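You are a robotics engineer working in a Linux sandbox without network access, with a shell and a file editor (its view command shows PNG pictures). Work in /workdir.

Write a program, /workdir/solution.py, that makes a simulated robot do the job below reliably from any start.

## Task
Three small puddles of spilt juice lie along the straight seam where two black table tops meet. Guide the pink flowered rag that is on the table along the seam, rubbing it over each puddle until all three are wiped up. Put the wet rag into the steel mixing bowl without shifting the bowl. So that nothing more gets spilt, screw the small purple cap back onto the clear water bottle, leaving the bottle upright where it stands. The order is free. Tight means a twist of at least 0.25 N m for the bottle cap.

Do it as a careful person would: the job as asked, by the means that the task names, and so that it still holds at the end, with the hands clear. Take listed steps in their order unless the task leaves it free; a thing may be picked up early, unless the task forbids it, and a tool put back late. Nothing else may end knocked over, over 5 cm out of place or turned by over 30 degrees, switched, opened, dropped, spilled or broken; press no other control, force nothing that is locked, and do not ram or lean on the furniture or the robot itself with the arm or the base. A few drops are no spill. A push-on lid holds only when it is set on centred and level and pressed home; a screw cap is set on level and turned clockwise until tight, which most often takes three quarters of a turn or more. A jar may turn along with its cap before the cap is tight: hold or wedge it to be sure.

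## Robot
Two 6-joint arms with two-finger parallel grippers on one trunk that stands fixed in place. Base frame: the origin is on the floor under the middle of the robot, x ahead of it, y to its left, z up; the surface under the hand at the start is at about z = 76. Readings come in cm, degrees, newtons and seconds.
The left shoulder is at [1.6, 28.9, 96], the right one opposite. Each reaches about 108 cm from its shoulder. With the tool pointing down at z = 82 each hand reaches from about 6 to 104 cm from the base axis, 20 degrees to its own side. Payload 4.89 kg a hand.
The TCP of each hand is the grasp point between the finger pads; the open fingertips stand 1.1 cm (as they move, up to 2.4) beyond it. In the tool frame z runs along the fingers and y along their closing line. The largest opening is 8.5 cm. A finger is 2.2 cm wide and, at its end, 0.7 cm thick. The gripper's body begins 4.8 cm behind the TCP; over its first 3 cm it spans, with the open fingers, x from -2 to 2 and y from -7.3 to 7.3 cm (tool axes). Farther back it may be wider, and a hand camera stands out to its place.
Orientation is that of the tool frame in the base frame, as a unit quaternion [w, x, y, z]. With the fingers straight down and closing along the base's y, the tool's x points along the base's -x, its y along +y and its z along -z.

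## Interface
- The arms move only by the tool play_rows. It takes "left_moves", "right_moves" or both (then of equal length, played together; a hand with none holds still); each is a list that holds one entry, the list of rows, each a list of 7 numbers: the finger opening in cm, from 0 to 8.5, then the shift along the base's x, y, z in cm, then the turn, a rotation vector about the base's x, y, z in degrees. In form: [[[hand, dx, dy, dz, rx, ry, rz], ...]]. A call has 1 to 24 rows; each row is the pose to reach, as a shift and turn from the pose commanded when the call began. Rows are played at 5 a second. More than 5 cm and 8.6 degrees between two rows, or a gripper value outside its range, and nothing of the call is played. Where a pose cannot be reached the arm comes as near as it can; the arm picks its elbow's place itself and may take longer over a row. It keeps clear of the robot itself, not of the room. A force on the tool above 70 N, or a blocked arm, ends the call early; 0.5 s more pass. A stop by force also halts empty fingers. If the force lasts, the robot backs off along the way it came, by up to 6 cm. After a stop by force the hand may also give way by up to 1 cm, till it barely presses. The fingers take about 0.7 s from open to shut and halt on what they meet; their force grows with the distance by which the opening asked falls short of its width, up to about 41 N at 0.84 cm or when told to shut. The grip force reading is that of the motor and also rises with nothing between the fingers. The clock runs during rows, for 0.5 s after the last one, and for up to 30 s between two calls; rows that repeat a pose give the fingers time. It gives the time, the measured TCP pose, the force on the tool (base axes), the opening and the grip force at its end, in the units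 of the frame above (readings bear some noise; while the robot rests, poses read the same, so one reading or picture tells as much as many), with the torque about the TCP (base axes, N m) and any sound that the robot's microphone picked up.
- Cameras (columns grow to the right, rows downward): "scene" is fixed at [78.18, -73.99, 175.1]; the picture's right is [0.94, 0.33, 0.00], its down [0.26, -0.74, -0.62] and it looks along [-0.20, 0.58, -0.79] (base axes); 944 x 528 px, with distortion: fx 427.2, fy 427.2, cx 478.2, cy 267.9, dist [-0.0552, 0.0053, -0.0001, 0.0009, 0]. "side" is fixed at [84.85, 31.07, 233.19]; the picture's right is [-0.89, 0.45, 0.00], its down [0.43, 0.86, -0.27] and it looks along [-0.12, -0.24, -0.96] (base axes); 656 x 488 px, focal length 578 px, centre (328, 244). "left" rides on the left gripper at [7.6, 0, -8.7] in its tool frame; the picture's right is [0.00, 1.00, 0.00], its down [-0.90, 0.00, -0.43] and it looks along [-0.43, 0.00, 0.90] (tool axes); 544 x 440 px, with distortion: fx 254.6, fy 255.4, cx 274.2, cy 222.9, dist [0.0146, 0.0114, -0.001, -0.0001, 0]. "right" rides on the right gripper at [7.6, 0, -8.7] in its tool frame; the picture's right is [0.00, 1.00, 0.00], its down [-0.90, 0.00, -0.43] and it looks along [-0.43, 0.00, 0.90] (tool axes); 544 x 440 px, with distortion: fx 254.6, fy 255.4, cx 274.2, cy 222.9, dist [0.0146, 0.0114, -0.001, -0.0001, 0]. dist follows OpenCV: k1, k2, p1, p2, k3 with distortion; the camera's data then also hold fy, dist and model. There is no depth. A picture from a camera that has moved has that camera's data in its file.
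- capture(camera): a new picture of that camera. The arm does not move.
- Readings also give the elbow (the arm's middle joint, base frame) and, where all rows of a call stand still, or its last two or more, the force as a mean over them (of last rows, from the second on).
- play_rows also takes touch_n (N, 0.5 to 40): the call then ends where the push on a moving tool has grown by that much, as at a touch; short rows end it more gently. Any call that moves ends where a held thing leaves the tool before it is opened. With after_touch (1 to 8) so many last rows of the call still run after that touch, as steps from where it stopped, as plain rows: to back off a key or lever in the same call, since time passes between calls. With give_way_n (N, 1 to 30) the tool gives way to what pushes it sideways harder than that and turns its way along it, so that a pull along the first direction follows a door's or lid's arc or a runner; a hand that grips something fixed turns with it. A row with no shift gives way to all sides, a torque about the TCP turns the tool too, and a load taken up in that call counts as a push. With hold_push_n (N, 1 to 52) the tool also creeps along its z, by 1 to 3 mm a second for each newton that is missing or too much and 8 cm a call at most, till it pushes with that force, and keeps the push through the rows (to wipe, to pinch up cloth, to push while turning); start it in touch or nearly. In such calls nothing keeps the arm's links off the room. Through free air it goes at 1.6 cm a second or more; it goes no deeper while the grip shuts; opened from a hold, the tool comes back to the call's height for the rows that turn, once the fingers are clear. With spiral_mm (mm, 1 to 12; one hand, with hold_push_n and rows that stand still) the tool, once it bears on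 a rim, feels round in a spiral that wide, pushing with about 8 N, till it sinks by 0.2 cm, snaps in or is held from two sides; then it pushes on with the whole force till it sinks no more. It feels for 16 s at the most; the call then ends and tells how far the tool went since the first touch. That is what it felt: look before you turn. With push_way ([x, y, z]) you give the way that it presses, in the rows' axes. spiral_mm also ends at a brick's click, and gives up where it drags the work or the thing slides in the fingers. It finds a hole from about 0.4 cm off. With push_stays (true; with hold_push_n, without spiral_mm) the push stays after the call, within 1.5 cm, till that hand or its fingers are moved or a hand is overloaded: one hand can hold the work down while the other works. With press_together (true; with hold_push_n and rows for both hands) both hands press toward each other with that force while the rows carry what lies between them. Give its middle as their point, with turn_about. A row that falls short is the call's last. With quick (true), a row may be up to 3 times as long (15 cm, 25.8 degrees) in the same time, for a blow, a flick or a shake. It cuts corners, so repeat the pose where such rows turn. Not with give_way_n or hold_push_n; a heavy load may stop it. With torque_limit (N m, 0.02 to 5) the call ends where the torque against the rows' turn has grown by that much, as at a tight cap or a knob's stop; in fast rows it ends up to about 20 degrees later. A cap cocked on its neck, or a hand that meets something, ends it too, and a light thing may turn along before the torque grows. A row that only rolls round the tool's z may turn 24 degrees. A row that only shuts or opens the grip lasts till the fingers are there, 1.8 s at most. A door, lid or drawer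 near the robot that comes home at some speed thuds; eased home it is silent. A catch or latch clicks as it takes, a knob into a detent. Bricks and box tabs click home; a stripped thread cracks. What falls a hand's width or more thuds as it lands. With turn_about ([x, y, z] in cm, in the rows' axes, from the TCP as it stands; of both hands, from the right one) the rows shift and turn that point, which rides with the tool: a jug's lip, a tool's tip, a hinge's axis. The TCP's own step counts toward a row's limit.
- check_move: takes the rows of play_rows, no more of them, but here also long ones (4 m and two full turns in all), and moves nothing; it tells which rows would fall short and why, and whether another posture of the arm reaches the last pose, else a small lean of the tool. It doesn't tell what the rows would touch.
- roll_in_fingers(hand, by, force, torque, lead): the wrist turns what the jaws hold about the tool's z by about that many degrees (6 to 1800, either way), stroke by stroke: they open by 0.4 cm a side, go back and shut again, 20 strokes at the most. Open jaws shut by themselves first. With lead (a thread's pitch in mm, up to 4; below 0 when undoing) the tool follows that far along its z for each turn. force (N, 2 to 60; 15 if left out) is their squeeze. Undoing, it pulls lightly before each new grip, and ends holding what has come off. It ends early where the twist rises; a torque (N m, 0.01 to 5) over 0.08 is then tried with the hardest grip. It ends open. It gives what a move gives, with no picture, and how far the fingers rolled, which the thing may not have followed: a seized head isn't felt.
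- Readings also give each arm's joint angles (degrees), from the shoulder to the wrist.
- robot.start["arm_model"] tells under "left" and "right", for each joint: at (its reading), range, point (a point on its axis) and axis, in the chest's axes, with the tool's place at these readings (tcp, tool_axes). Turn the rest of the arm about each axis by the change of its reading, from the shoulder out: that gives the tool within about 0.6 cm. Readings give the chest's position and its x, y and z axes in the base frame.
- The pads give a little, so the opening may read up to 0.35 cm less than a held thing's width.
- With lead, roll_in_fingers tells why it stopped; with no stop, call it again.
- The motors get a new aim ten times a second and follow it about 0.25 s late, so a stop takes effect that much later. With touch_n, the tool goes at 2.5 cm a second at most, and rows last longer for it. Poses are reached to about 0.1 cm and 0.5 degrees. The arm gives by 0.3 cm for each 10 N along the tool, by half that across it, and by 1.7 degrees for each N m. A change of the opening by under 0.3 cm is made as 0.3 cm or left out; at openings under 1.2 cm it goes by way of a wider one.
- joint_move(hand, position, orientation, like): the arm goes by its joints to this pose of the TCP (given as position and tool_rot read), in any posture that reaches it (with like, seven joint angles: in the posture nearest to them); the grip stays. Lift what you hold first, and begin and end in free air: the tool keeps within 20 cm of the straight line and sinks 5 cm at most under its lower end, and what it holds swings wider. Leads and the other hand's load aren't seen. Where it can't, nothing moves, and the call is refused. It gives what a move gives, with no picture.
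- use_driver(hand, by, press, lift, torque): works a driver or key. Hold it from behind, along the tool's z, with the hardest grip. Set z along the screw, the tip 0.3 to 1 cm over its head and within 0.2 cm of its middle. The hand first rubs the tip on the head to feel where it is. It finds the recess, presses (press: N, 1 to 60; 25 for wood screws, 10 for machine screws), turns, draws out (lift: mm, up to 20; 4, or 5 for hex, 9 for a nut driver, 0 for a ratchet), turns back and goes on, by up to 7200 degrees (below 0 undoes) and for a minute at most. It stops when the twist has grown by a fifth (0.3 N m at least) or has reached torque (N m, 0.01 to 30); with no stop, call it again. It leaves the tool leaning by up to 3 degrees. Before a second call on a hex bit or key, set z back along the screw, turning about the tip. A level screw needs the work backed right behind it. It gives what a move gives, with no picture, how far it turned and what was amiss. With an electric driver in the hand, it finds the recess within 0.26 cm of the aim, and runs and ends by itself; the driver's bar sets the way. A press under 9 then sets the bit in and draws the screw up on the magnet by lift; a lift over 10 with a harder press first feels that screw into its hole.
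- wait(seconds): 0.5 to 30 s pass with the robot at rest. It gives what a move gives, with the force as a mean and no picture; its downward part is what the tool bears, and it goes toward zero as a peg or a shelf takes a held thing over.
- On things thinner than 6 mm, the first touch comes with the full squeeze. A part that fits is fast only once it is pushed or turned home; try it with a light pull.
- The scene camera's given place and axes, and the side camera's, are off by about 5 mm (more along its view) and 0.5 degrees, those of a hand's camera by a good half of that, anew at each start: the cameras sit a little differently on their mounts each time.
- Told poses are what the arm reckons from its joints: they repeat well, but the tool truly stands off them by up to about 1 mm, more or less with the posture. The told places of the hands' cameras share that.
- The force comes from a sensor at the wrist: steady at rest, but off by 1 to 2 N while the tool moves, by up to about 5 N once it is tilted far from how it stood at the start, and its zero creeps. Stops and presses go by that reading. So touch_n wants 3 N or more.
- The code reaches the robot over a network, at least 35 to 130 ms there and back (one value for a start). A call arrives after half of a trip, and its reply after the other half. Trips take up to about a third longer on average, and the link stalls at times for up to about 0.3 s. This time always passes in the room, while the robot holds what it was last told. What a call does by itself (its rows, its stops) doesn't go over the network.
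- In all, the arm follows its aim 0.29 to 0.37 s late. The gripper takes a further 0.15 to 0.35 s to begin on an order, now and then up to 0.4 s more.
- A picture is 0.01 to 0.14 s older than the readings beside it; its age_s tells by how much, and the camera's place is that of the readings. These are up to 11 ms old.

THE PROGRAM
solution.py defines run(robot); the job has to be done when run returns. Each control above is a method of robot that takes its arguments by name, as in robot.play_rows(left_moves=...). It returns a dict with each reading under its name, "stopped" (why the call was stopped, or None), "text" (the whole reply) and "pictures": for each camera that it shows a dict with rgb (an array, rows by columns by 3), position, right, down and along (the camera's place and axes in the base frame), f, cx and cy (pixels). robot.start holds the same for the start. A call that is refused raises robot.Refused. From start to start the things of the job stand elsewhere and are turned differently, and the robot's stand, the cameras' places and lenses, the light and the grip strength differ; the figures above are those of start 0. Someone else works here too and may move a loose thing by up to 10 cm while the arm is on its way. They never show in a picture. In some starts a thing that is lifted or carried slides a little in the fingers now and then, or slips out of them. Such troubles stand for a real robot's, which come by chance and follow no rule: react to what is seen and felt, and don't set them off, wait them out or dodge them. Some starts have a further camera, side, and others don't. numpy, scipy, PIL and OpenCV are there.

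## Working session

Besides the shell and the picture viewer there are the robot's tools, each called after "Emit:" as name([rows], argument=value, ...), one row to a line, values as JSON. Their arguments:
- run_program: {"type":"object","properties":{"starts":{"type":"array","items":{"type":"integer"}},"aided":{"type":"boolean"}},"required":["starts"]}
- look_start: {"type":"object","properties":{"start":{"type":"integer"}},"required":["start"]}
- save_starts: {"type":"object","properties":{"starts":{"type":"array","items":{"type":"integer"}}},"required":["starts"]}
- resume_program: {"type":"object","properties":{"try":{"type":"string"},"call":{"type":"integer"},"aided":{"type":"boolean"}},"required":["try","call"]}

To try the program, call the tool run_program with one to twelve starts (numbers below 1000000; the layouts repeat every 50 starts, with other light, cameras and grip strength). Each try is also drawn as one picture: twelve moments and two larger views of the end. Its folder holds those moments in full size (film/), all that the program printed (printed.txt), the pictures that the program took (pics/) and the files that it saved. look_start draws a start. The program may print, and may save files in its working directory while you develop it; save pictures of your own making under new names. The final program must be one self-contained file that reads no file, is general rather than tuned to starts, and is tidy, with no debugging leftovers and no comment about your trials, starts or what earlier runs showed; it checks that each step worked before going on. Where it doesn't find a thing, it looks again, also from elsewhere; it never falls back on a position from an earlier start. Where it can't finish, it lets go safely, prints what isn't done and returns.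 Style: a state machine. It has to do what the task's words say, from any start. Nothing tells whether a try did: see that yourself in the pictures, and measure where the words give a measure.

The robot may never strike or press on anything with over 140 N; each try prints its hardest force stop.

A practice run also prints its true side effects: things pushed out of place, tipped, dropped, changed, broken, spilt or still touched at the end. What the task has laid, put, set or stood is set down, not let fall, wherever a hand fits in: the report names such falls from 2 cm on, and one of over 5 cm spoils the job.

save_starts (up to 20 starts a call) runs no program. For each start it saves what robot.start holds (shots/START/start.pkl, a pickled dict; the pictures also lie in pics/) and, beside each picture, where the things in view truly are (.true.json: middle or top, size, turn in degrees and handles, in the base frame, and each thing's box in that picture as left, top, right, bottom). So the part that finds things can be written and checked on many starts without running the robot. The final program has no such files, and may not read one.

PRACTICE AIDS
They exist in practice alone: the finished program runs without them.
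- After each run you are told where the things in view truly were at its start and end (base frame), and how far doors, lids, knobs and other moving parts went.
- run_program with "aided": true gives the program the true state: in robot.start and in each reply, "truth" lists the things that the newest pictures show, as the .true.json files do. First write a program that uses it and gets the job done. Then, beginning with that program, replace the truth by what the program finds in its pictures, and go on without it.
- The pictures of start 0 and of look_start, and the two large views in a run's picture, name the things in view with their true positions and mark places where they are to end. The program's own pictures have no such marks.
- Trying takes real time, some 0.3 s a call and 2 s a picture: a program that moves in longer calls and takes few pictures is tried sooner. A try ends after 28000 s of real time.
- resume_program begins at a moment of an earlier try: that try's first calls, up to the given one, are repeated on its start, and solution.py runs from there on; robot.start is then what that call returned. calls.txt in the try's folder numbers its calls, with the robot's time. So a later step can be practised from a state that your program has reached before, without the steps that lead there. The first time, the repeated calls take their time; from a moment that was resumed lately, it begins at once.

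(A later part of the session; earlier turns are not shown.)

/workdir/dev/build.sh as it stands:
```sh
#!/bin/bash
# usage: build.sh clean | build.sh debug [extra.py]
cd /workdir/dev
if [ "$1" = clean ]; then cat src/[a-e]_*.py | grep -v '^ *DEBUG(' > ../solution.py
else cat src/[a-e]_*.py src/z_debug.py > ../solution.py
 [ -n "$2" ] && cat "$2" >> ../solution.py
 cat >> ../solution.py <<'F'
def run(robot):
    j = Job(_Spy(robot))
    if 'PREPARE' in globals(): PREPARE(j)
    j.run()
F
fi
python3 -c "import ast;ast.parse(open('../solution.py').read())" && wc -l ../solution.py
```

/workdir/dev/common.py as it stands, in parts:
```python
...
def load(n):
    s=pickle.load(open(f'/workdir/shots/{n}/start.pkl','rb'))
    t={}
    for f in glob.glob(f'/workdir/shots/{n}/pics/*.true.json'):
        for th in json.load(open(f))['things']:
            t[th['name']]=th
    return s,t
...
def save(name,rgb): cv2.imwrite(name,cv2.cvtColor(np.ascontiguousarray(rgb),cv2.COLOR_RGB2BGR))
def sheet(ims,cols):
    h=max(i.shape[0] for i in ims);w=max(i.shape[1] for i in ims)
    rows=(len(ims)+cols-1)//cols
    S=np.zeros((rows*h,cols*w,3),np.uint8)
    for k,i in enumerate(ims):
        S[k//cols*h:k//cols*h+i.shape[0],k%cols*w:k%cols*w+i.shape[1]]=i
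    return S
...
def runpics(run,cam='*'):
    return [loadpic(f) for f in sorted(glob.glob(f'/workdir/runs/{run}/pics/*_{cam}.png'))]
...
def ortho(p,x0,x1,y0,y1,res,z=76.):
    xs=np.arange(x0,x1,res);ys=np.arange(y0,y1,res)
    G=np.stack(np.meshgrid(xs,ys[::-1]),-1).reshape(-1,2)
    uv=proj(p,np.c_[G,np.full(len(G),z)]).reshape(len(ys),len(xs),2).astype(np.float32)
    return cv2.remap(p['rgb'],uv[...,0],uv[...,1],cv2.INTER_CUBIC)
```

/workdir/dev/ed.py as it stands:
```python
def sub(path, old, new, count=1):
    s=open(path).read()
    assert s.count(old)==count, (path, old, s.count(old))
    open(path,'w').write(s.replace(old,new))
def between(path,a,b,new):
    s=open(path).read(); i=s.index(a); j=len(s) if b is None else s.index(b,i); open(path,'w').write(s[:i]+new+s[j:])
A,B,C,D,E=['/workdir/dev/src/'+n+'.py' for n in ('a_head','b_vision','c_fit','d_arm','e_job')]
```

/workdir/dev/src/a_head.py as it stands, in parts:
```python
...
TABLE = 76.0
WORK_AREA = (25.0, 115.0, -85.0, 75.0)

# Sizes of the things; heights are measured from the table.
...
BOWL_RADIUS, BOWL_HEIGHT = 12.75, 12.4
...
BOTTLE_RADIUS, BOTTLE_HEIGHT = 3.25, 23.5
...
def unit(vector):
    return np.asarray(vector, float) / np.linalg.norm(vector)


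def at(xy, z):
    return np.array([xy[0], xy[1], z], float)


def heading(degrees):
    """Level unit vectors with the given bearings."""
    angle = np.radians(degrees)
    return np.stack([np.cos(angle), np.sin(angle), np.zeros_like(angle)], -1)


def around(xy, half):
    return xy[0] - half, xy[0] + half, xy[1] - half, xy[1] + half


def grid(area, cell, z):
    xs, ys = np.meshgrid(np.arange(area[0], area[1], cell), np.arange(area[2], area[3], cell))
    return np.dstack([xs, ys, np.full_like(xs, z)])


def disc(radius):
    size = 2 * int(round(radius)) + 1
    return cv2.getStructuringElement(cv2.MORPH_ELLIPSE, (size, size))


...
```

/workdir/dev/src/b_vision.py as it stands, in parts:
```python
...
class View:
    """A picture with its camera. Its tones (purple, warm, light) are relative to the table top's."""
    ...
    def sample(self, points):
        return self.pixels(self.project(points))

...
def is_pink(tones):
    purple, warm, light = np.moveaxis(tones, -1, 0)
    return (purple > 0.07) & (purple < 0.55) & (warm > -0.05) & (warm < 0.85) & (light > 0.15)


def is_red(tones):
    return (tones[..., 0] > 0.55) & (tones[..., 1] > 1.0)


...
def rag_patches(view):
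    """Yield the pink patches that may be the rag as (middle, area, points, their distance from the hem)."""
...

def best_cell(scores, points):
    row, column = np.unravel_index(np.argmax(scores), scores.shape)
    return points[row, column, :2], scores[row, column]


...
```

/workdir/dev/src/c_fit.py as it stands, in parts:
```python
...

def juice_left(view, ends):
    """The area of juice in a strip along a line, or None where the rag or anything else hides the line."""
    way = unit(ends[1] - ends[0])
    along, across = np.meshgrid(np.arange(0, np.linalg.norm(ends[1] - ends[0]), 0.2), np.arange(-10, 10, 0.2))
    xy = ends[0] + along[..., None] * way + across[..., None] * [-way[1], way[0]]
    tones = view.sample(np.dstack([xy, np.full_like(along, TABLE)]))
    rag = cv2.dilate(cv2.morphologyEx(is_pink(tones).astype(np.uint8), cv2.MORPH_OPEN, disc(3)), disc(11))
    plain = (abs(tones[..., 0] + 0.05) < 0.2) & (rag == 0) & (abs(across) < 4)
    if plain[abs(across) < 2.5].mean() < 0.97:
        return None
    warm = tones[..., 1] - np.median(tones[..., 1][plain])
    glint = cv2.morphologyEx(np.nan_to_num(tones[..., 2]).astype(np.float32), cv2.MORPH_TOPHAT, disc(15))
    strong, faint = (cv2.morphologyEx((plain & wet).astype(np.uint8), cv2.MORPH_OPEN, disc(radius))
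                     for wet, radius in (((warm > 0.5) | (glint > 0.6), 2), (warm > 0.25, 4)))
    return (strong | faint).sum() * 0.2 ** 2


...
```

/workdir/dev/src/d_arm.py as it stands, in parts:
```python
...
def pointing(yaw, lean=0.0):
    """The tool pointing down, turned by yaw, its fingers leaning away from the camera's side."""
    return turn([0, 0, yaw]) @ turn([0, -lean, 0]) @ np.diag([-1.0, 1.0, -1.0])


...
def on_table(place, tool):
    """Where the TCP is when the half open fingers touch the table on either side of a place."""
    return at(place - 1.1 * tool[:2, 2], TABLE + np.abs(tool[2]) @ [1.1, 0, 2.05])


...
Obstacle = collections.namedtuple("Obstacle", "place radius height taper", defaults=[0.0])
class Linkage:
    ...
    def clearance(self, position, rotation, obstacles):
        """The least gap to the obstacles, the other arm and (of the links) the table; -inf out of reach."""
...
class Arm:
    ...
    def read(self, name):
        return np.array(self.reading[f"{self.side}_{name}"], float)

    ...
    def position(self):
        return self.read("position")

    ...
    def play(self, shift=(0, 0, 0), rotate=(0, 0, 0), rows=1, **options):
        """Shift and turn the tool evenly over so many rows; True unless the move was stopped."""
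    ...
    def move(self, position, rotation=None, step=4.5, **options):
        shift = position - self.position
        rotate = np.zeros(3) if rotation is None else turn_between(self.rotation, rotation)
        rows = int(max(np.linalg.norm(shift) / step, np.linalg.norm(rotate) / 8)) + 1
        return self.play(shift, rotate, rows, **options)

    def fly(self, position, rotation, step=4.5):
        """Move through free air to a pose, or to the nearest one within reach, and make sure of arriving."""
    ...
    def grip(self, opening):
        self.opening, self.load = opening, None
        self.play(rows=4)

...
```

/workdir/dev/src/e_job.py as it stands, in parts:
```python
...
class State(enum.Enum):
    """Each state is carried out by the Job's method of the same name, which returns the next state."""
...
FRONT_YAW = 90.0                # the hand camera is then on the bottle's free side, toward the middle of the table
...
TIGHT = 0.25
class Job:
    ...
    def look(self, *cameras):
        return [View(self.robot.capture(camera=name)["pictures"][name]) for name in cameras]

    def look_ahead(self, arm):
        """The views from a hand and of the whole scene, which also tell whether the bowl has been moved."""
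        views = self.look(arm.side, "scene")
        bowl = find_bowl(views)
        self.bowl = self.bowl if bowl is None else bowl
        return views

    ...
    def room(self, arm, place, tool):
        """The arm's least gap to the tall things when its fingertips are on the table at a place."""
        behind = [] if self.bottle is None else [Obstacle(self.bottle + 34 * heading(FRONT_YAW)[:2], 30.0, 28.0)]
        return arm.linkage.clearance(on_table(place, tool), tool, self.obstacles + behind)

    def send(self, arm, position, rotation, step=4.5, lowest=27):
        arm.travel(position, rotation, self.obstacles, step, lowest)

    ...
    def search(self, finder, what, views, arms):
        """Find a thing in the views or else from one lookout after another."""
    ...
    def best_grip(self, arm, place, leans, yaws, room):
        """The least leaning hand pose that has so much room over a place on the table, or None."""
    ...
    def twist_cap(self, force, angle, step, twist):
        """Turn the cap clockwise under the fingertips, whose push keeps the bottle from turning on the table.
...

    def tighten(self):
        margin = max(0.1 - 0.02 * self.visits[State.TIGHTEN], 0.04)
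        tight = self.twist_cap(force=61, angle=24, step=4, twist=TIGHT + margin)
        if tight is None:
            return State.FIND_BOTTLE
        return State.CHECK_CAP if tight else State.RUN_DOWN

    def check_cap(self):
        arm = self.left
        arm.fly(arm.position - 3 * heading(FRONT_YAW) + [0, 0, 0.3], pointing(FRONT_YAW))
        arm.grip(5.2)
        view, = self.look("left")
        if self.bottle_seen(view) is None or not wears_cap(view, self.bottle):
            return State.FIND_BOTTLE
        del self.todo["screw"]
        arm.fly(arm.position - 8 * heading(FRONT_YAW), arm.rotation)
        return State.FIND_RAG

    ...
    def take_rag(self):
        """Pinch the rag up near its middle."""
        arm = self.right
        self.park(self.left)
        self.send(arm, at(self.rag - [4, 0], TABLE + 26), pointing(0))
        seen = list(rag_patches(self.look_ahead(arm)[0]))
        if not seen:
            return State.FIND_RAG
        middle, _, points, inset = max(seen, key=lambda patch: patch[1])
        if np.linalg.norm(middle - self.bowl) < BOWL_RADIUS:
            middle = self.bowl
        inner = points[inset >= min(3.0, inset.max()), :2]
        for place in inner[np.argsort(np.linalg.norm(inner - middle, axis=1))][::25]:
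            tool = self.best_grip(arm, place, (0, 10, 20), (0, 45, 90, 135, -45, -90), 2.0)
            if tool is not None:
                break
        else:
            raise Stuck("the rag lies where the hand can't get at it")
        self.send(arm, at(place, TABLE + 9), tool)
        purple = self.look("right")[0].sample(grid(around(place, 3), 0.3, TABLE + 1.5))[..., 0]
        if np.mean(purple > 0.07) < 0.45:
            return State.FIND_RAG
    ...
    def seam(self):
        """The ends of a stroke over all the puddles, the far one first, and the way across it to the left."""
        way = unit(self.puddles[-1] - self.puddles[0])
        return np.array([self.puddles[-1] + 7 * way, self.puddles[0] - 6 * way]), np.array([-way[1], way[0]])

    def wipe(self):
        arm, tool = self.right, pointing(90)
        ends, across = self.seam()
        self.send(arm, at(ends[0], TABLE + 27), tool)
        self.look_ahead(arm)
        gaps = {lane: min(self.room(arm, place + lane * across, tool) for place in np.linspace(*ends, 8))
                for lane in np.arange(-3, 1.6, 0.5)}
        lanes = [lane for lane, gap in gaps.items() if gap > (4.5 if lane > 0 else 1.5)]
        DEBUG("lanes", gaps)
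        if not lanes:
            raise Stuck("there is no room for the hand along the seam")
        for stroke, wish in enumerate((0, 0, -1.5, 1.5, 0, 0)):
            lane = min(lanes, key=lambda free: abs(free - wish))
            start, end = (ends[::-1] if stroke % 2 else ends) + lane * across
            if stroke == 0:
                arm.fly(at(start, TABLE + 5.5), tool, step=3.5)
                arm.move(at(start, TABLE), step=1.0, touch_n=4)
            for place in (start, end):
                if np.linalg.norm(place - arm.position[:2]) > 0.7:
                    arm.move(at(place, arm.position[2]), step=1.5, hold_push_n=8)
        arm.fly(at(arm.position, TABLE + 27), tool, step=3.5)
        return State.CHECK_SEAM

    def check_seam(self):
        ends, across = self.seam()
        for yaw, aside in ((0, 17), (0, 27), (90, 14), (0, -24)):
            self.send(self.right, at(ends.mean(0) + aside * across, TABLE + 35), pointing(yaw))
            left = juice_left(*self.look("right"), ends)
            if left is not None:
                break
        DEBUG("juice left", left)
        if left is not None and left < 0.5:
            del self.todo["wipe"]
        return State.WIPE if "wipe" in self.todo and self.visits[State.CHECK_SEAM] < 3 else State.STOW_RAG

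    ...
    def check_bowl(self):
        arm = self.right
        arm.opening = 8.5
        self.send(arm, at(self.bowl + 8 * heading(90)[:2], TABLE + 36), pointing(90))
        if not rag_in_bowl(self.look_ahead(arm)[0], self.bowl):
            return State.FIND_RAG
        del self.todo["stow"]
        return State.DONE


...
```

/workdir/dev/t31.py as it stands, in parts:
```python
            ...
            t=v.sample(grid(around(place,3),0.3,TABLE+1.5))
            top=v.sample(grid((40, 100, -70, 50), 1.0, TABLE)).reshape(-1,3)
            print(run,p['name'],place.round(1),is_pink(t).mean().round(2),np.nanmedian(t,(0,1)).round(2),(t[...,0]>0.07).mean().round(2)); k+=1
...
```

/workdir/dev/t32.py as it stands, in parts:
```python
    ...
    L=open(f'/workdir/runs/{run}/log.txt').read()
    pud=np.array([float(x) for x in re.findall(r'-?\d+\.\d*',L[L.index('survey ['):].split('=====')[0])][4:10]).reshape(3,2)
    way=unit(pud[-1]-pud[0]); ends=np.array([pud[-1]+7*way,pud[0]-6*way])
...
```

View /tmp/a.png

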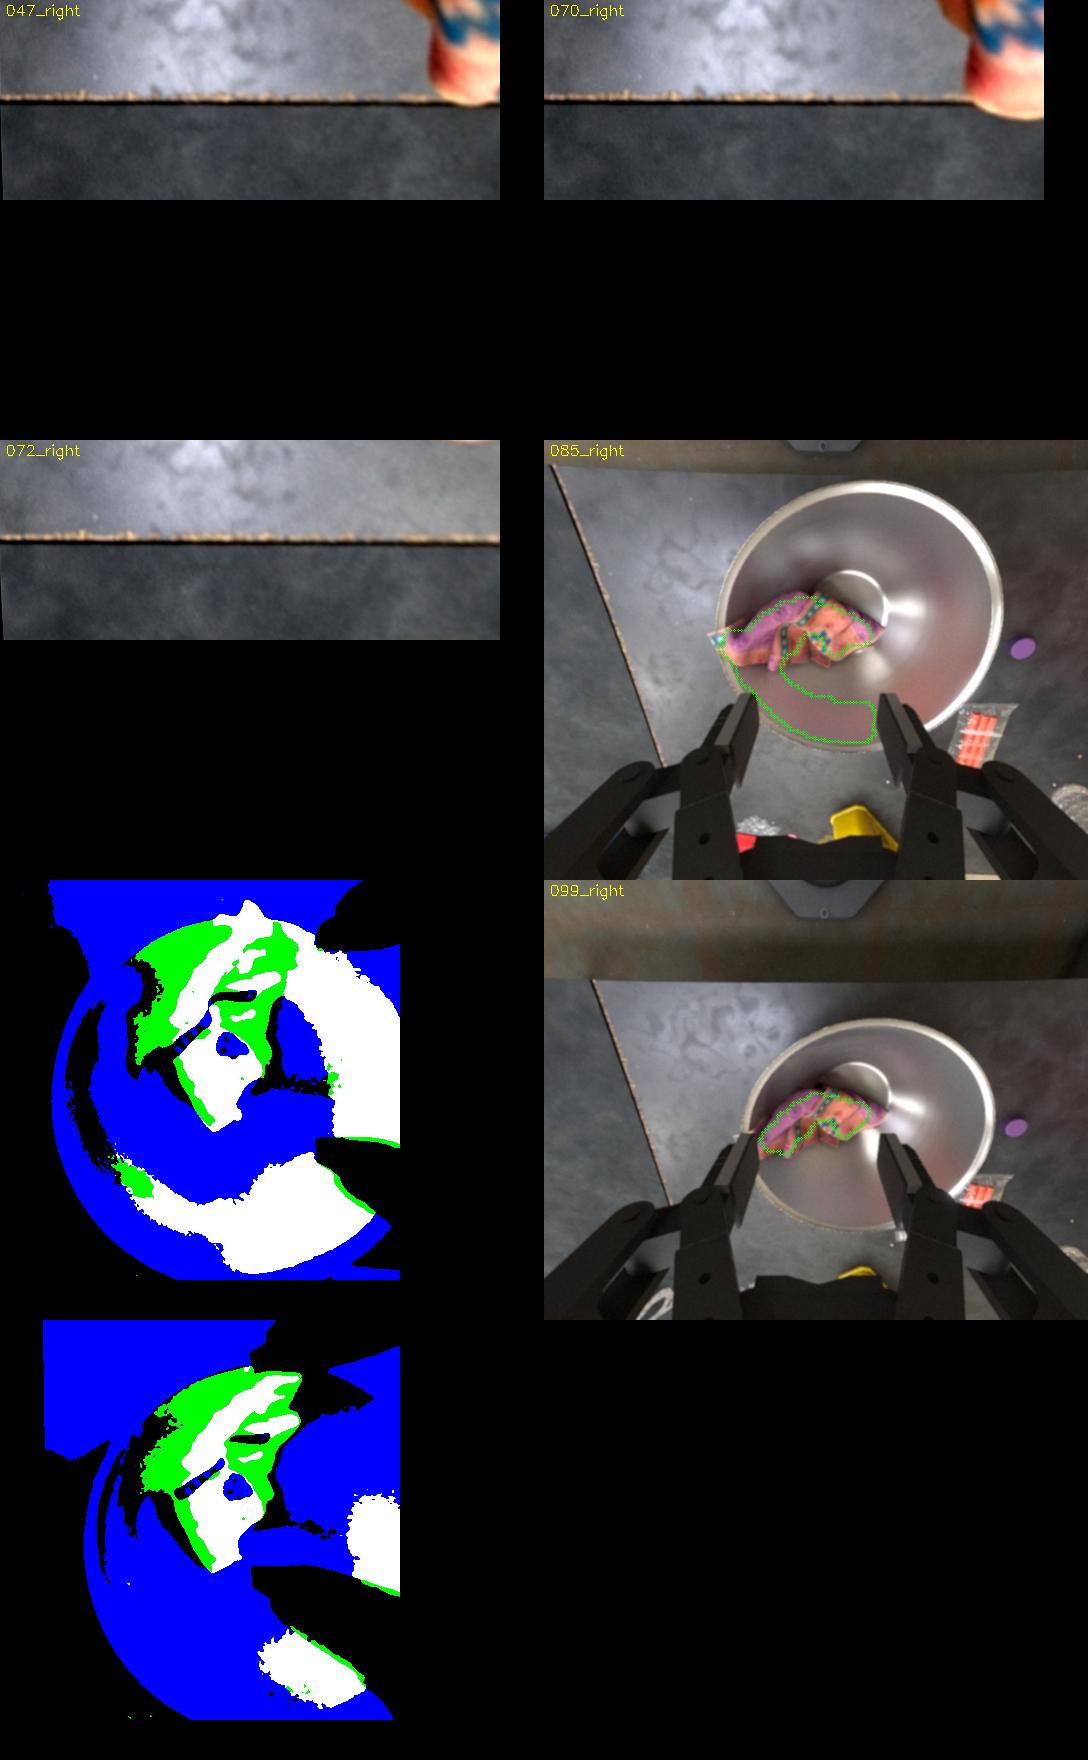

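```bash
cd /workdir/dev; cat > t35.py <<'P'
from common import *
import sys,re,warnings,ast
warnings.simplefilter('ignore')
exec(''.join(open(f'/workdir/dev/src/{n}.py').read() for n in('a_head','b_vision','c_fit','d_arm')))
def DEBUG(*a): pass
def caps(run,cam):
    L=[l for l in open(f'/workdir/runs/{run}/log.txt').read().split('\n') if f'capture {cam}' in l]
    ps=runpics(run,cam)[1:]
    assert len(L)==len(ps),(run,len(L),len(ps))
    return zip(ps,L)
def tr(l,name):
    m=re.search(r"\('"+name+r"', (\[[^]]*\])",l); return None if not m else np.array(ast.literal_eval(m[1]))
if __name__=='__main__':
  res={0:[],1:[]}
  for run in sorted(glob.glob('/workdir/runs/03[1234]_*')+glob.glob('/workdir/runs/023_*')):
    run=os.path.basename(run); seen=set()
    for cam in('left','right'):
      for p,l in caps(run,cam):
        b,r=tr(l,'steel mixing'),tr(l,'spare flower')
        if b is None or np.linalg.norm(p['position'][:2]-b[:2])>16 or p['position'][2]<105: continue
        if r is not None and r[2]>83: continue
        inb=int(r is not None and np.linalg.norm(r[:2]-b[:2])<10)
        key=tuple(p['position'].round(-0)//3)
        if key in seen: continue
        seen.add(key)
        v=View(p); pts=grid(around(b,6),0.3,TABLE+2); t=v.sample(pts); ins=np.linalg.norm(pts[...,:2]-b[:2],axis=-1)<5.5
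        res[inb].append((run,p['name'],[round(float(((t[...,0]>0.07)&(t[...,0]+0.35*t[...,1]>th)&ins).sum()*.09)) for th in(0.15,0.2,0.25,0.3,0.35)]))
  for k in res:
    print(k,len(res[k]))
    for r in sorted(res[k],key=lambda r:r[2][1]*(1 if k else -1))[:14]: print('  ',r)
P
python3 t35.py
```

```text
0 4
   ('023_start49', '007_left', [0, 0, 0, 0, 0])
   ('023_start49', '011_left', [0, 0, 0, 0, 0])
   ('031_start49', '007_left', [0, 0, 0, 0, 0])
   ('031_start49', '011_left', [0, 0, 0, 0, 0])
1 26
   ('034_start40', '085_right', [50, 48, 45, 41, 33])
   ('032_start31', '213_right', [51, 50, 48, 43, 34])
   ('034_start40', '081_right', [52, 50, 47, 41, 32])
   ('033_start40', '281_left', [56, 55, 52, 49, 42])
   ('033_start36', '087_right', [60, 56, 52, 43, 32])
   ('033_start40', '057_right', [59, 56, 52, 47, 35])
   ('033_start40', '061_right', [60, 57, 53, 48, 40])
   ('033_start40', '105_right', [59, 57, 54, 49, 42])
   ('033_start40', '178_right', [59, 57, 53, 49, 42])
   ('034_start16', '102_right', [59, 57, 53, 47, 36])
   ('033_start40', '069_right', [61, 60, 56, 53, 48])
   ('033_start40', '082_right', [61, 60, 57, 54, 50])
   ('033_start40', '094_right', [61, 60, 56, 53, 49])
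   ('034_start39', '104_right', [65, 61, 57, 50, 35])
```

```bash
cd /workdir/dev; cat > t36.py <<'P'
from t35 import *
res=[]
def ev(p,b,tag):
    v=View(p); pts=grid(around(b,6),0.3,TABLE+2); t=v.sample(pts); ins=np.linalg.norm(pts[...,:2]-b[:2],axis=-1)<5.5
    res.append((tag,round(float(np.linalg.norm(p['position'][:2]-b[:2]))),[round(float(((t[...,0]>0.07)&(t[...,0]+0.35*t[...,1]>th)&ins).sum()*.09)) for th in(0.15,0.2,0.25,0.3,0.35)]))
for n in range(50):
    s,t=load(n); c=t['steel mixing bowl']; b=np.array(c.get('centre') or c.get('middle'))
    for cam in('left','right'): ev(s['pictures'][cam],b,(n,cam))
for run in sorted(glob.glob('/workdir/runs/03[1234]_*')+glob.glob('/workdir/runs/023_*')):
    run=os.path.basename(run)
    for cam in('left','right'):
      for p,l in caps(run,cam):
        b,r=tr(l,'steel mixing'),tr(l,'spare flower')
        if b is None or np.linalg.norm(p['position'][:2]-b[:2])>45 or p['position'][2]<100: continue
        if r is not None and (r[2]>83 or np.linalg.norm(r[:2]-b[:2])<13): continue
        ev(p,b,(run,p['name']))
print(len(res))
for r in sorted(res,key=lambda r:-r[2][2]-r[2][1]/100)[:14]: print('  ',r)
P
python3 t36.py
```

```text
289
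   (('033_start37', '041_right'), 30, [2, 1, 0, 0, 0])
   ((0, 'left'), 34, [0, 0, 0, 0, 0])
   ((0, 'right'), 31, [0, 0, 0, 0, 0])
   ((1, 'left'), 30, [0, 0, 0, 0, 0])
   ((1, 'right'), 28, [0, 0, 0, 0, 0])
   ((2, 'left'), 35, [0, 0, 0, 0, 0])
   ((2, 'right'), 28, [0, 0, 0, 0, 0])
   ((3, 'left'), 29, [0, 0, 0, 0, 0])
   ((3, 'right'), 33, [0, 0, 0, 0, 0])
   ((4, 'left'), 37, [0, 0, 0, 0, 0])
   ((4, 'right'), 34, [0, 0, 0, 0, 0])
   ((5, 'left'), 35, [0, 0, 0, 0, 0])
   ((5, 'right'), 27, [0, 0, 0, 0, 0])
   ((6, 'left'), 27, [0, 0, 0, 0, 0])
```

```bash
cd /workdir/dev; python3 - <<'P'
from ed import *
between(C,'def juice_left',None,'''def juice_left(view, puddles):
    """The area of juice in a strip where the puddles lay, or None where the rag or anything else hides it."""
    middle, way = (puddles[0] + puddles[-1]) / 2, unit(puddles[-1] - puddles[0])
    half = np.linalg.norm(puddles[-1] - middle) + 4
    along, across = np.meshgrid(np.arange(-half - 8, half + 8, 0.2), np.arange(-12, 12, 0.2))
    xy = middle + along[..., None] * way + across[..., None] * [-way[1], way[0]]
    tones = view.sample(np.dstack([xy, np.full_like(along, TABLE)]))
    rag = cv2.dilate(cv2.morphologyEx(is_pink(tones).astype(np.uint8), cv2.MORPH_OPEN, disc(3)), disc(11))
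    strip = (abs(along) < half) & (abs(across) < 4)
    plain = strip & (abs(tones[..., 0] + 0.05) < 0.2) & (rag == 0)
    if plain[strip & (abs(across) < 2.5)].mean() < 0.97:
        return None
    warm = tones[..., 1] - np.median(tones[..., 1][plain])
    glint = cv2.morphologyEx(np.nan_to_num(tones[..., 2]).astype(np.float32), cv2.MORPH_TOPHAT, disc(15))
    strong, faint = (cv2.morphologyEx((plain & wet).astype(np.uint8), cv2.MORPH_OPEN, disc(radius))
                     for wet, radius in (((warm > 0.5) | (glint > 0.6), 2), (warm > 0.25, 4)))
    return (strong | faint).sum() * 0.2 ** 2


def rag_in_bowl(view, bowl):
    """The place nearest to the middle of the bowl's bottom that the rag covers, or None."""
    points = grid(around(bowl, 8), 0.3, TABLE + 2)
    cloth = cv2.morphologyEx(is_vivid(view.sample(points)).astype(np.uint8), cv2.MORPH_CLOSE, disc(3))
    place, score = best_cell(cv2.erode(cloth, disc(5)) * (5.5 - np.linalg.norm(points[..., :2] - bowl, axis=-1)), points)
    DEBUG("rag in bowl", place - bowl, score)
    return place if score > 0 else None


def rag_over_rim(view, bowl):
    """Whether cloth hangs out over the bowl's rim."""
    spokes = np.multiply.outer(BOWL_RADIUS + np.linspace(-2, 1.5, 12), heading(np.arange(0, 360, 2)))
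    return is_vivid(view.sample(at(bowl, TABLE + BOWL_HEIGHT) + spokes)).all(0).sum() > 2


''')
sub(C,'''    place, score = best_cell(cv2.erode(cloth, disc(5)) * (5.5 - np.linalg.norm(points[..., :2] - bowl, axis=-1)), points)
''','''    nearness = 5.5 - np.linalg.norm(points[..., :2] - bowl, axis=-1)
    place, score = best_cell(cv2.erode(cloth, disc(5)) * nearness, points)
''')
sub(B,'''def is_red(tones):''','''def is_vivid(tones):
    """The rag's tones in the bowl: they are darker there, but stronger than any that the steel mirrors."""
    return (tones[..., 0] > 0.07) & (tones[..., 0] + 0.35 * tones[..., 1] > 0.25)


def is_red(tones):''')
sub(B,'''def best_cell(scores, points):''','''def rag_grips(view):
    """Places well within the rag's hem, those near its middle first."""
    seen = list(rag_patches(view))
    if not seen:
        return []
    middle, _, points, inset = max(seen, key=lambda patch: patch[1])
    inner = points[inset >= min(3.0, inset.max()), :2]
    return list(inner[np.argsort(np.linalg.norm(inner - middle, axis=1))][::25])


def best_cell(scores, points):''')
between(E,'''        seen = list(rag_patches(self.look_ahead(arm)[0]))''','''            tool = self.best_grip(arm, place, (0, 10, 20), (0, 45''','''        view = self.look_ahead(arm)[0]
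        in_bowl = rag_in_bowl(view, self.bowl)
        places = rag_grips(view) if in_bowl is None else [in_bowl]
        if not places:
            return State.FIND_RAG
        for place in places:
''')
sub(E,'''left = juice_left(*self.look("right"), ends)''','''left = juice_left(*self.look("right"), self.puddles)''')
sub(E,'''        if not rag_in_bowl(self.look_ahead(arm)[0], self.bowl):
            return State.FIND_RAG
''','''        view = self.look_ahead(arm)[0]
        if rag_in_bowl(view, self.bowl) is None or rag_over_rim(view, self.bowl):
            return State.FIND_RAG
''')
P
cat > t37.py <<'P'
from t35 import *
for run in sorted(glob.glob('/workdir/runs/03[234]_*')):
    run=os.path.basename(run)
    L=open(f'/workdir/runs/{run}/log.txt').read()
    nums=[float(x) for x in re.findall(r'-?\d+\.\d*',L[L.index('survey ['):].split('=====')[0])]
    pud=np.array(nums[4:10]).reshape(3,2); out=[]; seen=set()
    for p,l in caps(run,'right'):
        b,r=tr(l,'steel mixing'),tr(l,'spare flower'); v=View(p)
        key=tuple(p['position'].round(-0)//3)+(r is not None and r[2]<83,)
        if key in seen: continue
        seen.add(key)
        if abs(p['position'][2]-119.2)<1.1 or p['name']<'005': out.append((p['name'][:3],juice_left(v,pud) and round(float(juice_left(v,pud)),1) if juice_left(v,pud) is not None else None))
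        if b is not None and r is not None and r[2]<83 and np.linalg.norm(r[:2]-b[:2])<10 and p['position'][2]>105 and np.linalg.norm(p['position'][:2]-b[:2])<17:
            q=rag_in_bowl(v,b[:2]); out.append((p['name'][:3],'bowl',None if q is None else round(float(np.linalg.norm(q-b[:2])),1),bool(rag_over_rim(v,b[:2]))))
    print(run,[tuple(float(x) if isinstance(x,np.floating) else x for x in o) for o in out])
P
python3 t37.py; awk 'length>120' src/[a-e]_*.py
```

```text
032_start16 [('004', 51.6), ('166', 0.0), ('179', 'bowl', 0.1, False)]
032_start31 [('004', 50.3), ('162', None), ('213', 'bowl', 0.1, False)]
032_start34 [('004', 48.0), ('160', None), ('173', 'bowl', 0.1, False)]
032_start35 [('004', 48.4), ('176', 0.0), ('189', 'bowl', 0.1, False)]
033_start16 [('004', 51.7), ('052', 0.0), ('052', 'bowl', 0.1, False), ('056', 'bowl', 0.1, False), ('065', 'bowl', 0.1, False), ('069', 'bowl', 0.1, False)]
033_start36 [('004', 53.4), ('071', None), ('073', 0.0), ('087', 'bowl', 0.1, False)]
033_start37 [('004', 52.0), ('076', 0.0), ('090', 'bowl', 0.1, False)]
033_start39 [('004', 54.9), ('053', 0.0), ('090', None), ('093', None), ('095', None), ('133', 'bowl', 0.1, False)]
033_start40 [('004', 52.6), ('048', 0.0), ('057', 'bowl', 1.8, False), ('061', 'bowl', 1.3, False), ('069', 'bowl', 1.5, False), ('082', 'bowl', 1.5, False), ('094', 'bowl', 1.5, False), ('105', 'bowl', 1.4, False), ('178', 'bowl', 1.5, False)]
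033_start41 [('004', 48.6), ('071', 0.0), ('085', 'bowl', 1.1, False)]
034_start16 [('004', 51.6), ('052', 0.0), ('052', 'bowl', 0.1, False), ('056', 'bowl', 0.1, False), ('089', 0.0), ('102', 'bowl', 0.2, False)]
034_start39 [('004', 55.2), ('053', 0.0), ('090', 0.0), ('104', 'bowl', 0.4, False)]
034_start40 [('004', 53.2), ('047', 0.0), ('072', 0.0), ('081', 'bowl', 0.1, False), ('085', 'bowl', 0.1, False), ('099', 'bowl', 0.1, False)]
```

```bash
cd /workdir/dev; ls ../runs/034_start40/film; python3 - <<'P'
import cv2,glob,numpy as np
fs=sorted(glob.glob('/workdir/runs/034_start40/film/*.png'))[:9]
ims=[]
for f in fs:
    im=cv2.imread(f); h,w=im.shape[:2]
    c=im[int(h*.42):int(h*.85),int(w*.2):int(w*.4)]
    c=cv2.resize(c,None,fx=2.5,fy=2.5,interpolation=cv2.INTER_CUBIC); c=np.clip(c*1.5,0,255).astype(np.uint8); cv2.putText(c,f.split('/')[-1],(5,15),0,0.5,(0,255,255)); ims.append(c)
from common import sheet
cv2.imwrite('/tmp/a.png',sheet(ims[2:8],3))
P
```

```text
00_0s.png
01_10s.png
02_25s.png
03_41s.png
04_59s.png
05_70s.png
06_88s.png
07_100s.png
08_120s.png
09_138s.png
10_150s.png
11_162s.png
```

View /tmp/a.png

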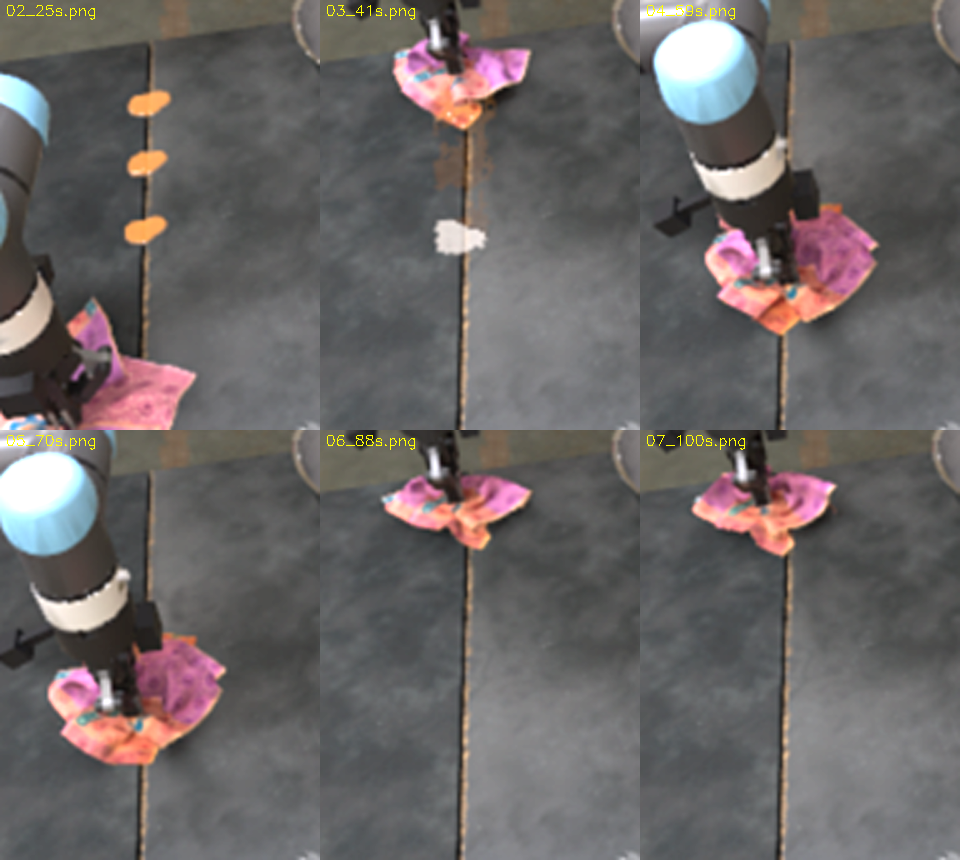

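```bash
cd /workdir/dev; cat > x_film.py <<'P'
Job.find_bottle = lambda self: State.FIND_RAG
def _wipe(self):
    arm, tool = self.right, pointing(90)
    ends, across = self.seam()
    self.send(arm, at(ends[0], TABLE + 27), tool)
    arm.fly(at(ends[0], TABLE + 5.5), tool, step=3.5)
    arm.move(at(ends[0], TABLE), step=1.0, touch_n=4)
    for stroke, lane in enumerate((0, 0, -1.5, 1.5, 0, 0, -1.5, 1.5, 0, 0, -1.5, 1.5, 0)):
        start, end = (ends[::-1] if stroke % 2 else ends) + lane * across
        for place in (start, end):
            if np.linalg.norm(place - arm.position[:2]) > 0.7:
                arm.move(at(place, arm.position[2]), step=1.5, hold_push_n=8)
        if stroke % 2 == 0:
            self.look('scene')
            for x in (67, 73):
                self.left.fly(np.array([x, -15., 116]), pointing(0)); self.left.fly(np.array([x, -19., 111]), pointing(0)); self.look('left')
            self.left.fly(np.array([65, 15., 120]), pointing(0))
    return State.DONE
Job.wipe = _wipe
P
./build.sh debug x_film.py
```

```text
1421 ../solution.py
```

Emit:
run_program(starts=[40], aided=true)

```text
start 40: the program ran to its end; ended at 184 s after 101 calls; force stops 0; side effects: spare pink rag is still touched; picture: runs/035_start40/film.png
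truly, at the start (base frame, cm): spare flowered rag middle [96.3, -37.1, 76.7], its own corners [[97.7, -22.9, 76.1], [90.5, -37.9, 76.2], [94.2, -50.9, 76.2], [99.5, -35.6, 78.5]], 41% lying open; steel mixing bowl middle [57.6, 2.0, 82.2], turned 6.0 degrees; water bottle middle [92.2, 46.1, 87.8], turned 38.0 degrees; bottle cap middle [62.0, 27.0, 76.7], turned 90.0 degrees; bucket lid middle [60.6, 55.3, 103.8], turned 90.0 degrees
truly, at the end (base frame, cm): spare flowered rag middle [48.9, -31.4, 76.9], its own corners [[42.7, -38.6, 76.1], [52.7, -42.5, 76.1], [58.4, -32.8, 76.1], [48.6, -23.0, 76.6]], 28% lying open; steel mixing bowl middle [57.6, 2.0, 82.2], turned 6.0 degrees; water bottle middle [92.2, 46.1, 87.8], turned 38.0 degrees; clear tape roll middle [76.0, -60.0, 77.2], turned 110.0 degrees; bucket lid middle [60.6, 55.3, 103.8], turned 90.0 degrees; bottle cap middle [62.0, 27.0, 76.7], turned 90.0 degrees
Not done: the cap is not screwed tight onto the bottle; the puddles are not wiped up; the rag is not in the bowl.
```

```bash
cd /workdir/dev; cat > t38.py <<'P'
from common import *
run='035_start40'
S=runpics(run,'scene')[-7:]; Lf=runpics(run,'left')[-14:]
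ims=[]
for k in range(7):
    for p in (S[k],Lf[2*k],Lf[2*k+1]):
        o=ortho(p,48,84,-38,-24,0.08)
        o=np.clip((o.astype(float)-40)*1.8,0,255).astype(np.uint8); cv2.putText(o,f"{2*k+1} strokes "+p['name'],(5,15),0,0.5,(255,255,0)); ims.append(o)
save('/tmp/a.png',sheet(ims,3))
P
python3 t38.py
```

```text
(no output)
```

View /tmp/a.png

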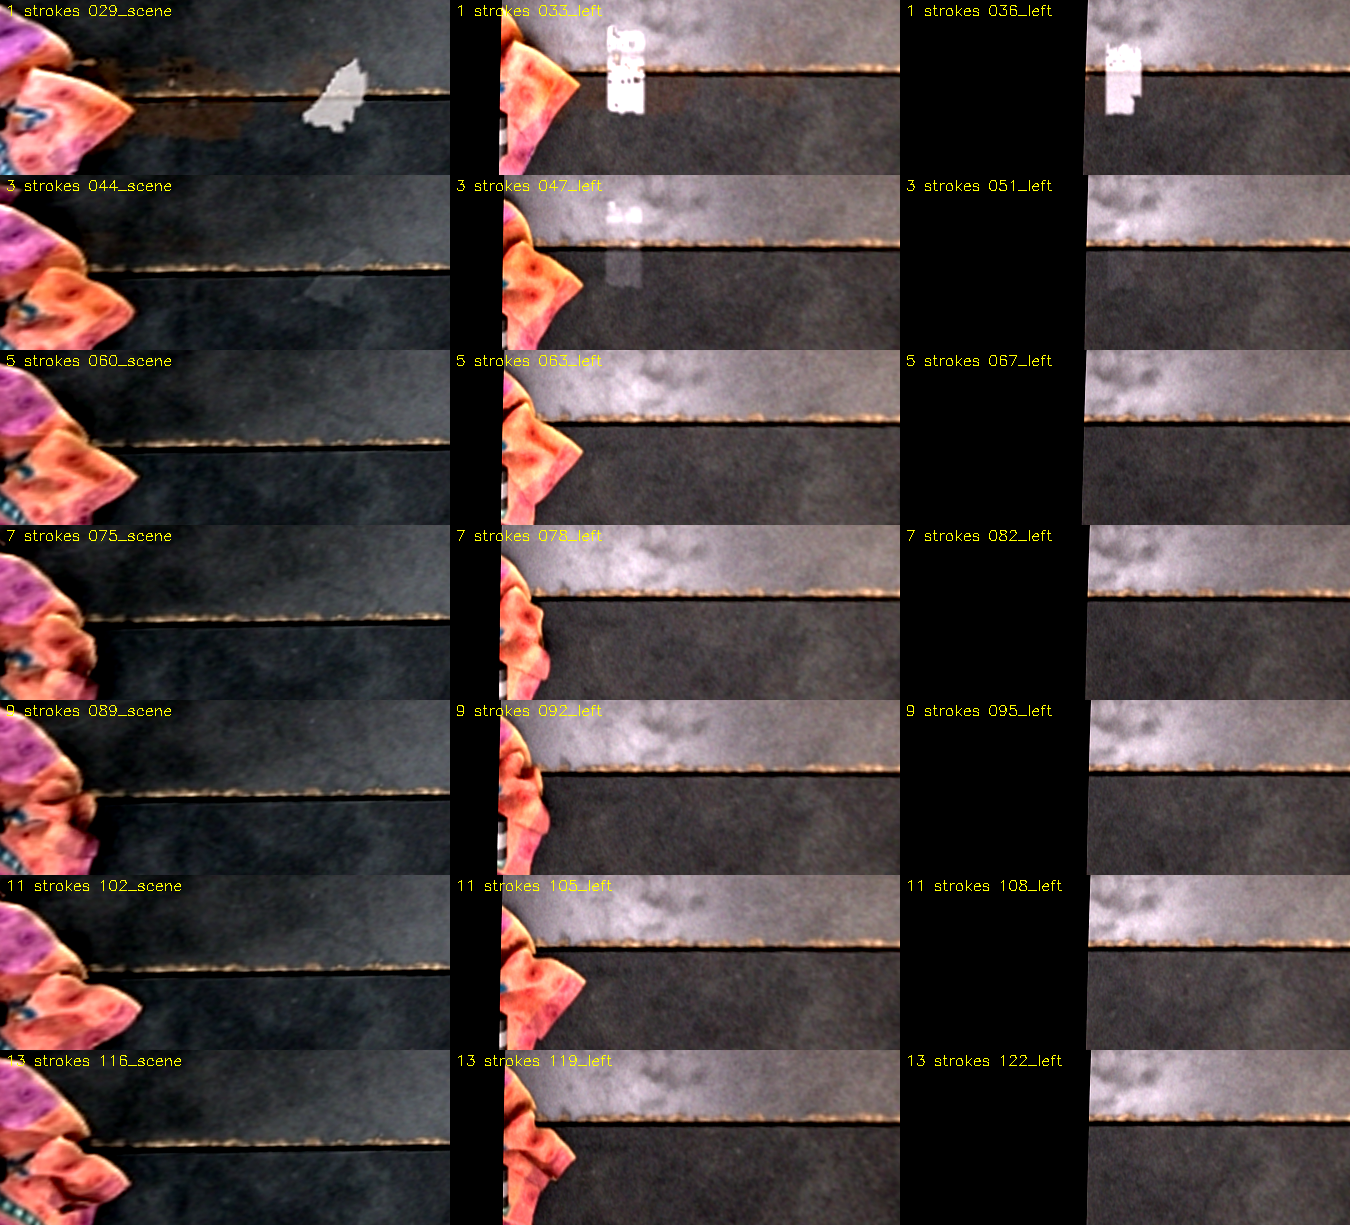

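```bash
cd /workdir; ls runs/032_start16; sed -n 95,112p runs/032_start16/calls.txt | cut -c1-260; sed -n '/===== tighten/,/===== find_rag/p' runs/032_start16/log.txt | cut -c1-330
```

```text
calls.txt
film
film.png
log.txt
pics
printed.txt
solution.py
95 142.4 s capture
96 144.5 s play_rows
97 145.8 s play_rows
98 147.2 s play_rows
99 148.5 s play_rows
100 149.8 s play_rows
101 151.2 s play_rows
102 152.5 s play_rows
103 153.4 s play_rows
104 154.3 s play_rows
105 156.4 s play_rows
106 156.5 s capture
107 157.9 s play_rows
108 159.0 s play_rows
109 162.2 s play_rows
110 164.2 s play_rows
111 164.3 s capture
112 164.4 s capture
===== tighten
[94] 142.3 l 4x[0.0, 0.02, 0.01, 0.11, 0.0, 0.0, -25.69]  -> [87.22, 41.09, 102.92] yaw 102.1 lean [0.2, 0.0] F [0.1, -0.6, -0.8] T [0.07, 0.01, -0.01] w 0.0 g 24.9 
[95] capture left ('spare flower', [91.3, -42.1, 76.7], None, None) ('steel mixing', [59.7, -14.9, 82.2], -175.0, 0) ('water bottle', [87.2, 41.2, 87.8], 37.0, 0) ('bottle cap', [87.2, 41.2, 99.2], -121.0, 0)
   label [87.362 41.393  3.388] 0.8666666666666667 15.0
bottle seen [0.125 0.191]
[96] 144.5 l 9x[0.0, 0.0, 0.0, -1.2, 0.0, 0.0, 0.0] {'touch_n': 3} -> [87.22, 41.09, 102.29] yaw 102.2 lean [0.1, 0.1] F [0.3, 0.0, 0.7] T [0.0, 0.03, 0.01] w 0.0 g 21.3 STOP stopped in row 7 (left hand): the force on the tool changed by as much as was asked; the commanded pose now li
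top -0.1900000000000034
[97] 145.8 l 3x[0.0, 0.0, -0.0, -0.72, -0.09, 0.07, 0.0] {'turn_about': [0, 0, -2.3]} -> [87.24, 41.08, 102.24] yaw 102.2 lean [0.4, 0.1] F [0.0, 0.1, 12.0] T [-0.01, 0.06, 0.01] w 0.0 g 21.0 
[98] 147.2 l 3x[0.0, -0.03, 0.01, -1.15, -0.12, 0.39, 0.0] {'turn_about': [0, 0, -2.3]} -> [87.25, 41.13, 102.18] yaw 102.2 lean [0.5, -0.1] F [-0.9, -1.2, 30.2] T [0.05, 0.01, 0.01] w 0.0 g 20.8 
[99] 148.5 l 3x[0.0, -0.04, -0.04, -1.13, 0.11, 0.5, 0.0] {'turn_about': [0, 0, -2.3]} -> [87.24, 41.03, 102.16] yaw 102.2 lean [0.6, 0.2] F [-0.5, 0.1, 49.3] T [0.03, 0.04, 0.01] w 0.0 g 20.8 
[100] 149.8 l 3x[0.0, -0.04, 0.05, -0.69, -0.23, 0.63, 0.0] {'turn_about': [0, 0, -2.3]} -> [87.27, 41.13, 102.19] yaw 102.2 lean [0.2, 0.1] F [-0.8, -1.2, 62.4] T [0.02, 0.0, 0.0] w 0.0 g 21.2 
[101] 151.2 l 6x[0.0, 0.0, 0.0, 0.0, 0.0, 0.0, -24.0] {'torque_limit': 0.33} -> [87.4, 41.11, 102.26] yaw 94.5 lean [0.4, 0.3] F [-1.1, -0.5, 6.2] T [-0.01, -0.06, -0.01] w 0.0 g 21.1 STOP stopped in row 3 (left hand): the torque grew by the amount asked; the commanded pose is now the measured one
twist 61 0.33 True 260.3524987780441
[102] 152.5 l 3x[0.0, -0.17, -0.02, 0.67, -0.26, 0.4, 0.0]  -> [87.26, 41.18, 102.65] yaw 94.4 lean [-0.0, 0.2] F [-0.1, 0.0, -0.4] T [-0.01, -0.03, -0.01] w 0.0 g 25.1 
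[103] 153.4 l 1x[0.0, -0.03, -0.09, 0.28, -0.16, -0.01, 0.08]  -> [87.2, 41.07, 102.91] yaw 94.4 lean [-0.0, 0.2] F [0.5, 0.0, -0.5] T [-0.01, 0.06, -0.01] w 0.0 g 24.8 
===== check_cap
[104] 154.3 l 1x[0.0, 0.0, -3.0, 0.3, -0.16, 0.0, -4.37]  -> [87.22, 38.07, 103.22] yaw 90.2 lean [-0.3, -0.5] F [0.3, -0.3, 0.2] T [0.04, 0.04, 0.0] w 0.0 g 25.4 
[105] 156.4 l 4x[5.2, 0.0, 0.0, 0.0, 0.0, 0.0, 0.0]  -> [87.25, 38.08, 103.21] yaw 90.1 lean [-0.3, -0.5] F [-0.4, -0.2, -0.1] T [0.01, -0.06, 0.0] w 5.25 g 0.1 
[106] capture left ('spare flower', [91.3, -42.1, 76.7], None, None) ('steel mixing', [59.7, -14.9, 82.2], -175.0, 0) ('water bottle', [87.2, 41.2, 87.8], 37.0, 0) ('bottle cap', [87.2, 41.2, 99.2], -129.0, 0)
   label [87.437 41.485  3.322] 0.85 15.0
bottle seen [0.177 0.287]
wears cap 10.920000000000002
[107] 157.9 l 2x[5.2, 0.0, -8.0, 0.0, 0.0, 0.0, 0.0]  -> [87.21, 30.11, 103.16] yaw 90.2 lean [-0.4, -0.4] F [0.0, 0.3, 0.2] T [-0.05, -0.01, 0.0] w 5.25 g 0.1 
===== find_rag
```

```bash
cd /workdir/dev; python3 - <<'P'
from ed import *
sub(E,'enumerate((0, 0, -1.5, 1.5, 0, 0))','enumerate((0, 0, -1.5, 1.5, -1.5, 1.5, 0, 0))')
sub(A,'''WORK_AREA = (25.0, 115.0, -85.0, 75.0)
''','''WORK_AREA = (25.0, 115.0, -85.0, 75.0)  # least and most x, least and most y
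MID_TABLE = (40.0, 100.0, -70.0, 50.0)
''')
sub(B,'grid((40, 100, -70, 50), 1.0, TABLE)','grid(MID_TABLE, 1.0, TABLE)')
sub(E,'''        """The arm's least gap to the tall things when its fingertips are on the table at a place."""
        behind = [] if self.bottle is None else [Obstacle(self.bottle + 34 * heading(FRONT_YAW)[:2], 30.0, 28.0)]
        return arm.linkage.clearance(on_table(place, tool), tool, self.obstacles + behind)
''','''        """The arm's least gap to the tall things when its fingertips are on the table at a place."""
        carton = [] if self.bottle is None else [Obstacle(self.bottle + 34 * heading(FRONT_YAW)[:2], 30.0, 28.0)]
        return arm.linkage.clearance(on_table(place, tool), tool, self.obstacles + carton)
''')
between(E,'    def tighten(self):','    def check_cap','''    def tighten(self):
        twist = TIGHT + max(0.1 - 0.02 * self.visits[State.TIGHTEN], 0.04)
        tight = self.twist_cap(force=61, angle=24, step=4, twist=twist)
        if tight is None:
            return State.FIND_BOTTLE
        if not tight:
            return State.RUN_DOWN
        print(f"After {self.turned:.0f} degrees the cap withstands a twist of {twist:.2f} N m.")
        return State.CHECK_CAP

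''')
P
python3 - <<'P'
from common import *
m={}
for n,v in ((42,0),(43,1),(44,2),(45,3),(46,0),(47,1),(48,2),(49,4)):
    s,t=load(n); c=t['steel mixing bowl']; c=c.get('centre') or c.get('middle'); m[(round(c[0],1),round(c[1],1))]=v; print(n,c)
open('x_uncap.py','w').write('''
_V=%r
Job.find_rag = lambda self: State.DONE
def PREPARE(job):
    c=[t['centre'] for t in job.robot.start['truth'] if t['name'].startswith('steel')][0]
    job.variant=min(_V.items(),key=lambda kv:np.hypot(kv[0][0]-c[0],kv[0][1]-c[1]))[1]; job.dropped=False
    DEBUG('FORCED variant',job.variant)
def _drop(job):
    arm=job.left; job.dropped=True
    arm.opening=3.6; arm.load=None; arm.play(rows=4); arm.play((0,0,3),rows=2); arm.grip(0)
    DEBUG('FORCED DROP from',arm.position); raise Slipped
_seat,_thread=Job.seat_cap,Job.start_thread
def _thread2(self):
    if not self.dropped and self.variant==0: _drop(self)
    if not self.dropped and self.variant==1:
        self.dropped=True; arm=self.left; play=arm.play
        def fake(*a,**k):
            if 'torque_limit' in k:
                k['rotate']=(0,0,-30); play(*a,**k); arm.play=play; return False
            return play(*a,**k)
        arm.play=fake
    return _thread(self)
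def _seat2(self):
    if not self.dropped and self.variant in(2,3):
        arm,tool=self.left,pointing(130)
        arm.move(at(self.bottle+[0.0,0.35 if self.variant==2 else 0.8],self.table+BOTTLE_HEIGHT+0.6)-tool@self.mouth,tool); _drop(self)
    return _seat(self)
Job.seat_cap,Job.start_thread=_seat2,_thread2
''' % m)
P
cat x_roll.py; ./build.sh debug x_uncap.py
```

```text
42 [65.6, -11.5, 82.2]
43 [58.6, -4.8, 82.2]
44 [60.8, -15.2, 82.2]
45 [71.5, -11.3, 82.2]
46 [69.8, -4.0, 82.2]
47 [56.5, -7.4, 82.2]
48 [59.2, -9.1, 82.2]
49 [50.2, 5.8, 82.2]
Job.find_rag = lambda self: State.DONE
FORCE = [1]
_qt = quarter_turns
def quarter_turns(view, cap):
    return _qt(view, cap) or FORCE[0]
_roll = Job.roll_cap
def _roll2(self):
    r = _roll(self)
    FORCE[0] = 0
    return r
Job.roll_cap = _roll2
def _aim2(self):
    DEBUG('===== would aim'); self.look('left'); self.put_down(self.left, self.left.load.position, self.left.load.rotation, lowest=6); self.left.rise(15); self.look('left')
    return State.DONE
Job.aim_cap = _aim2
1434 ../solution.py
```

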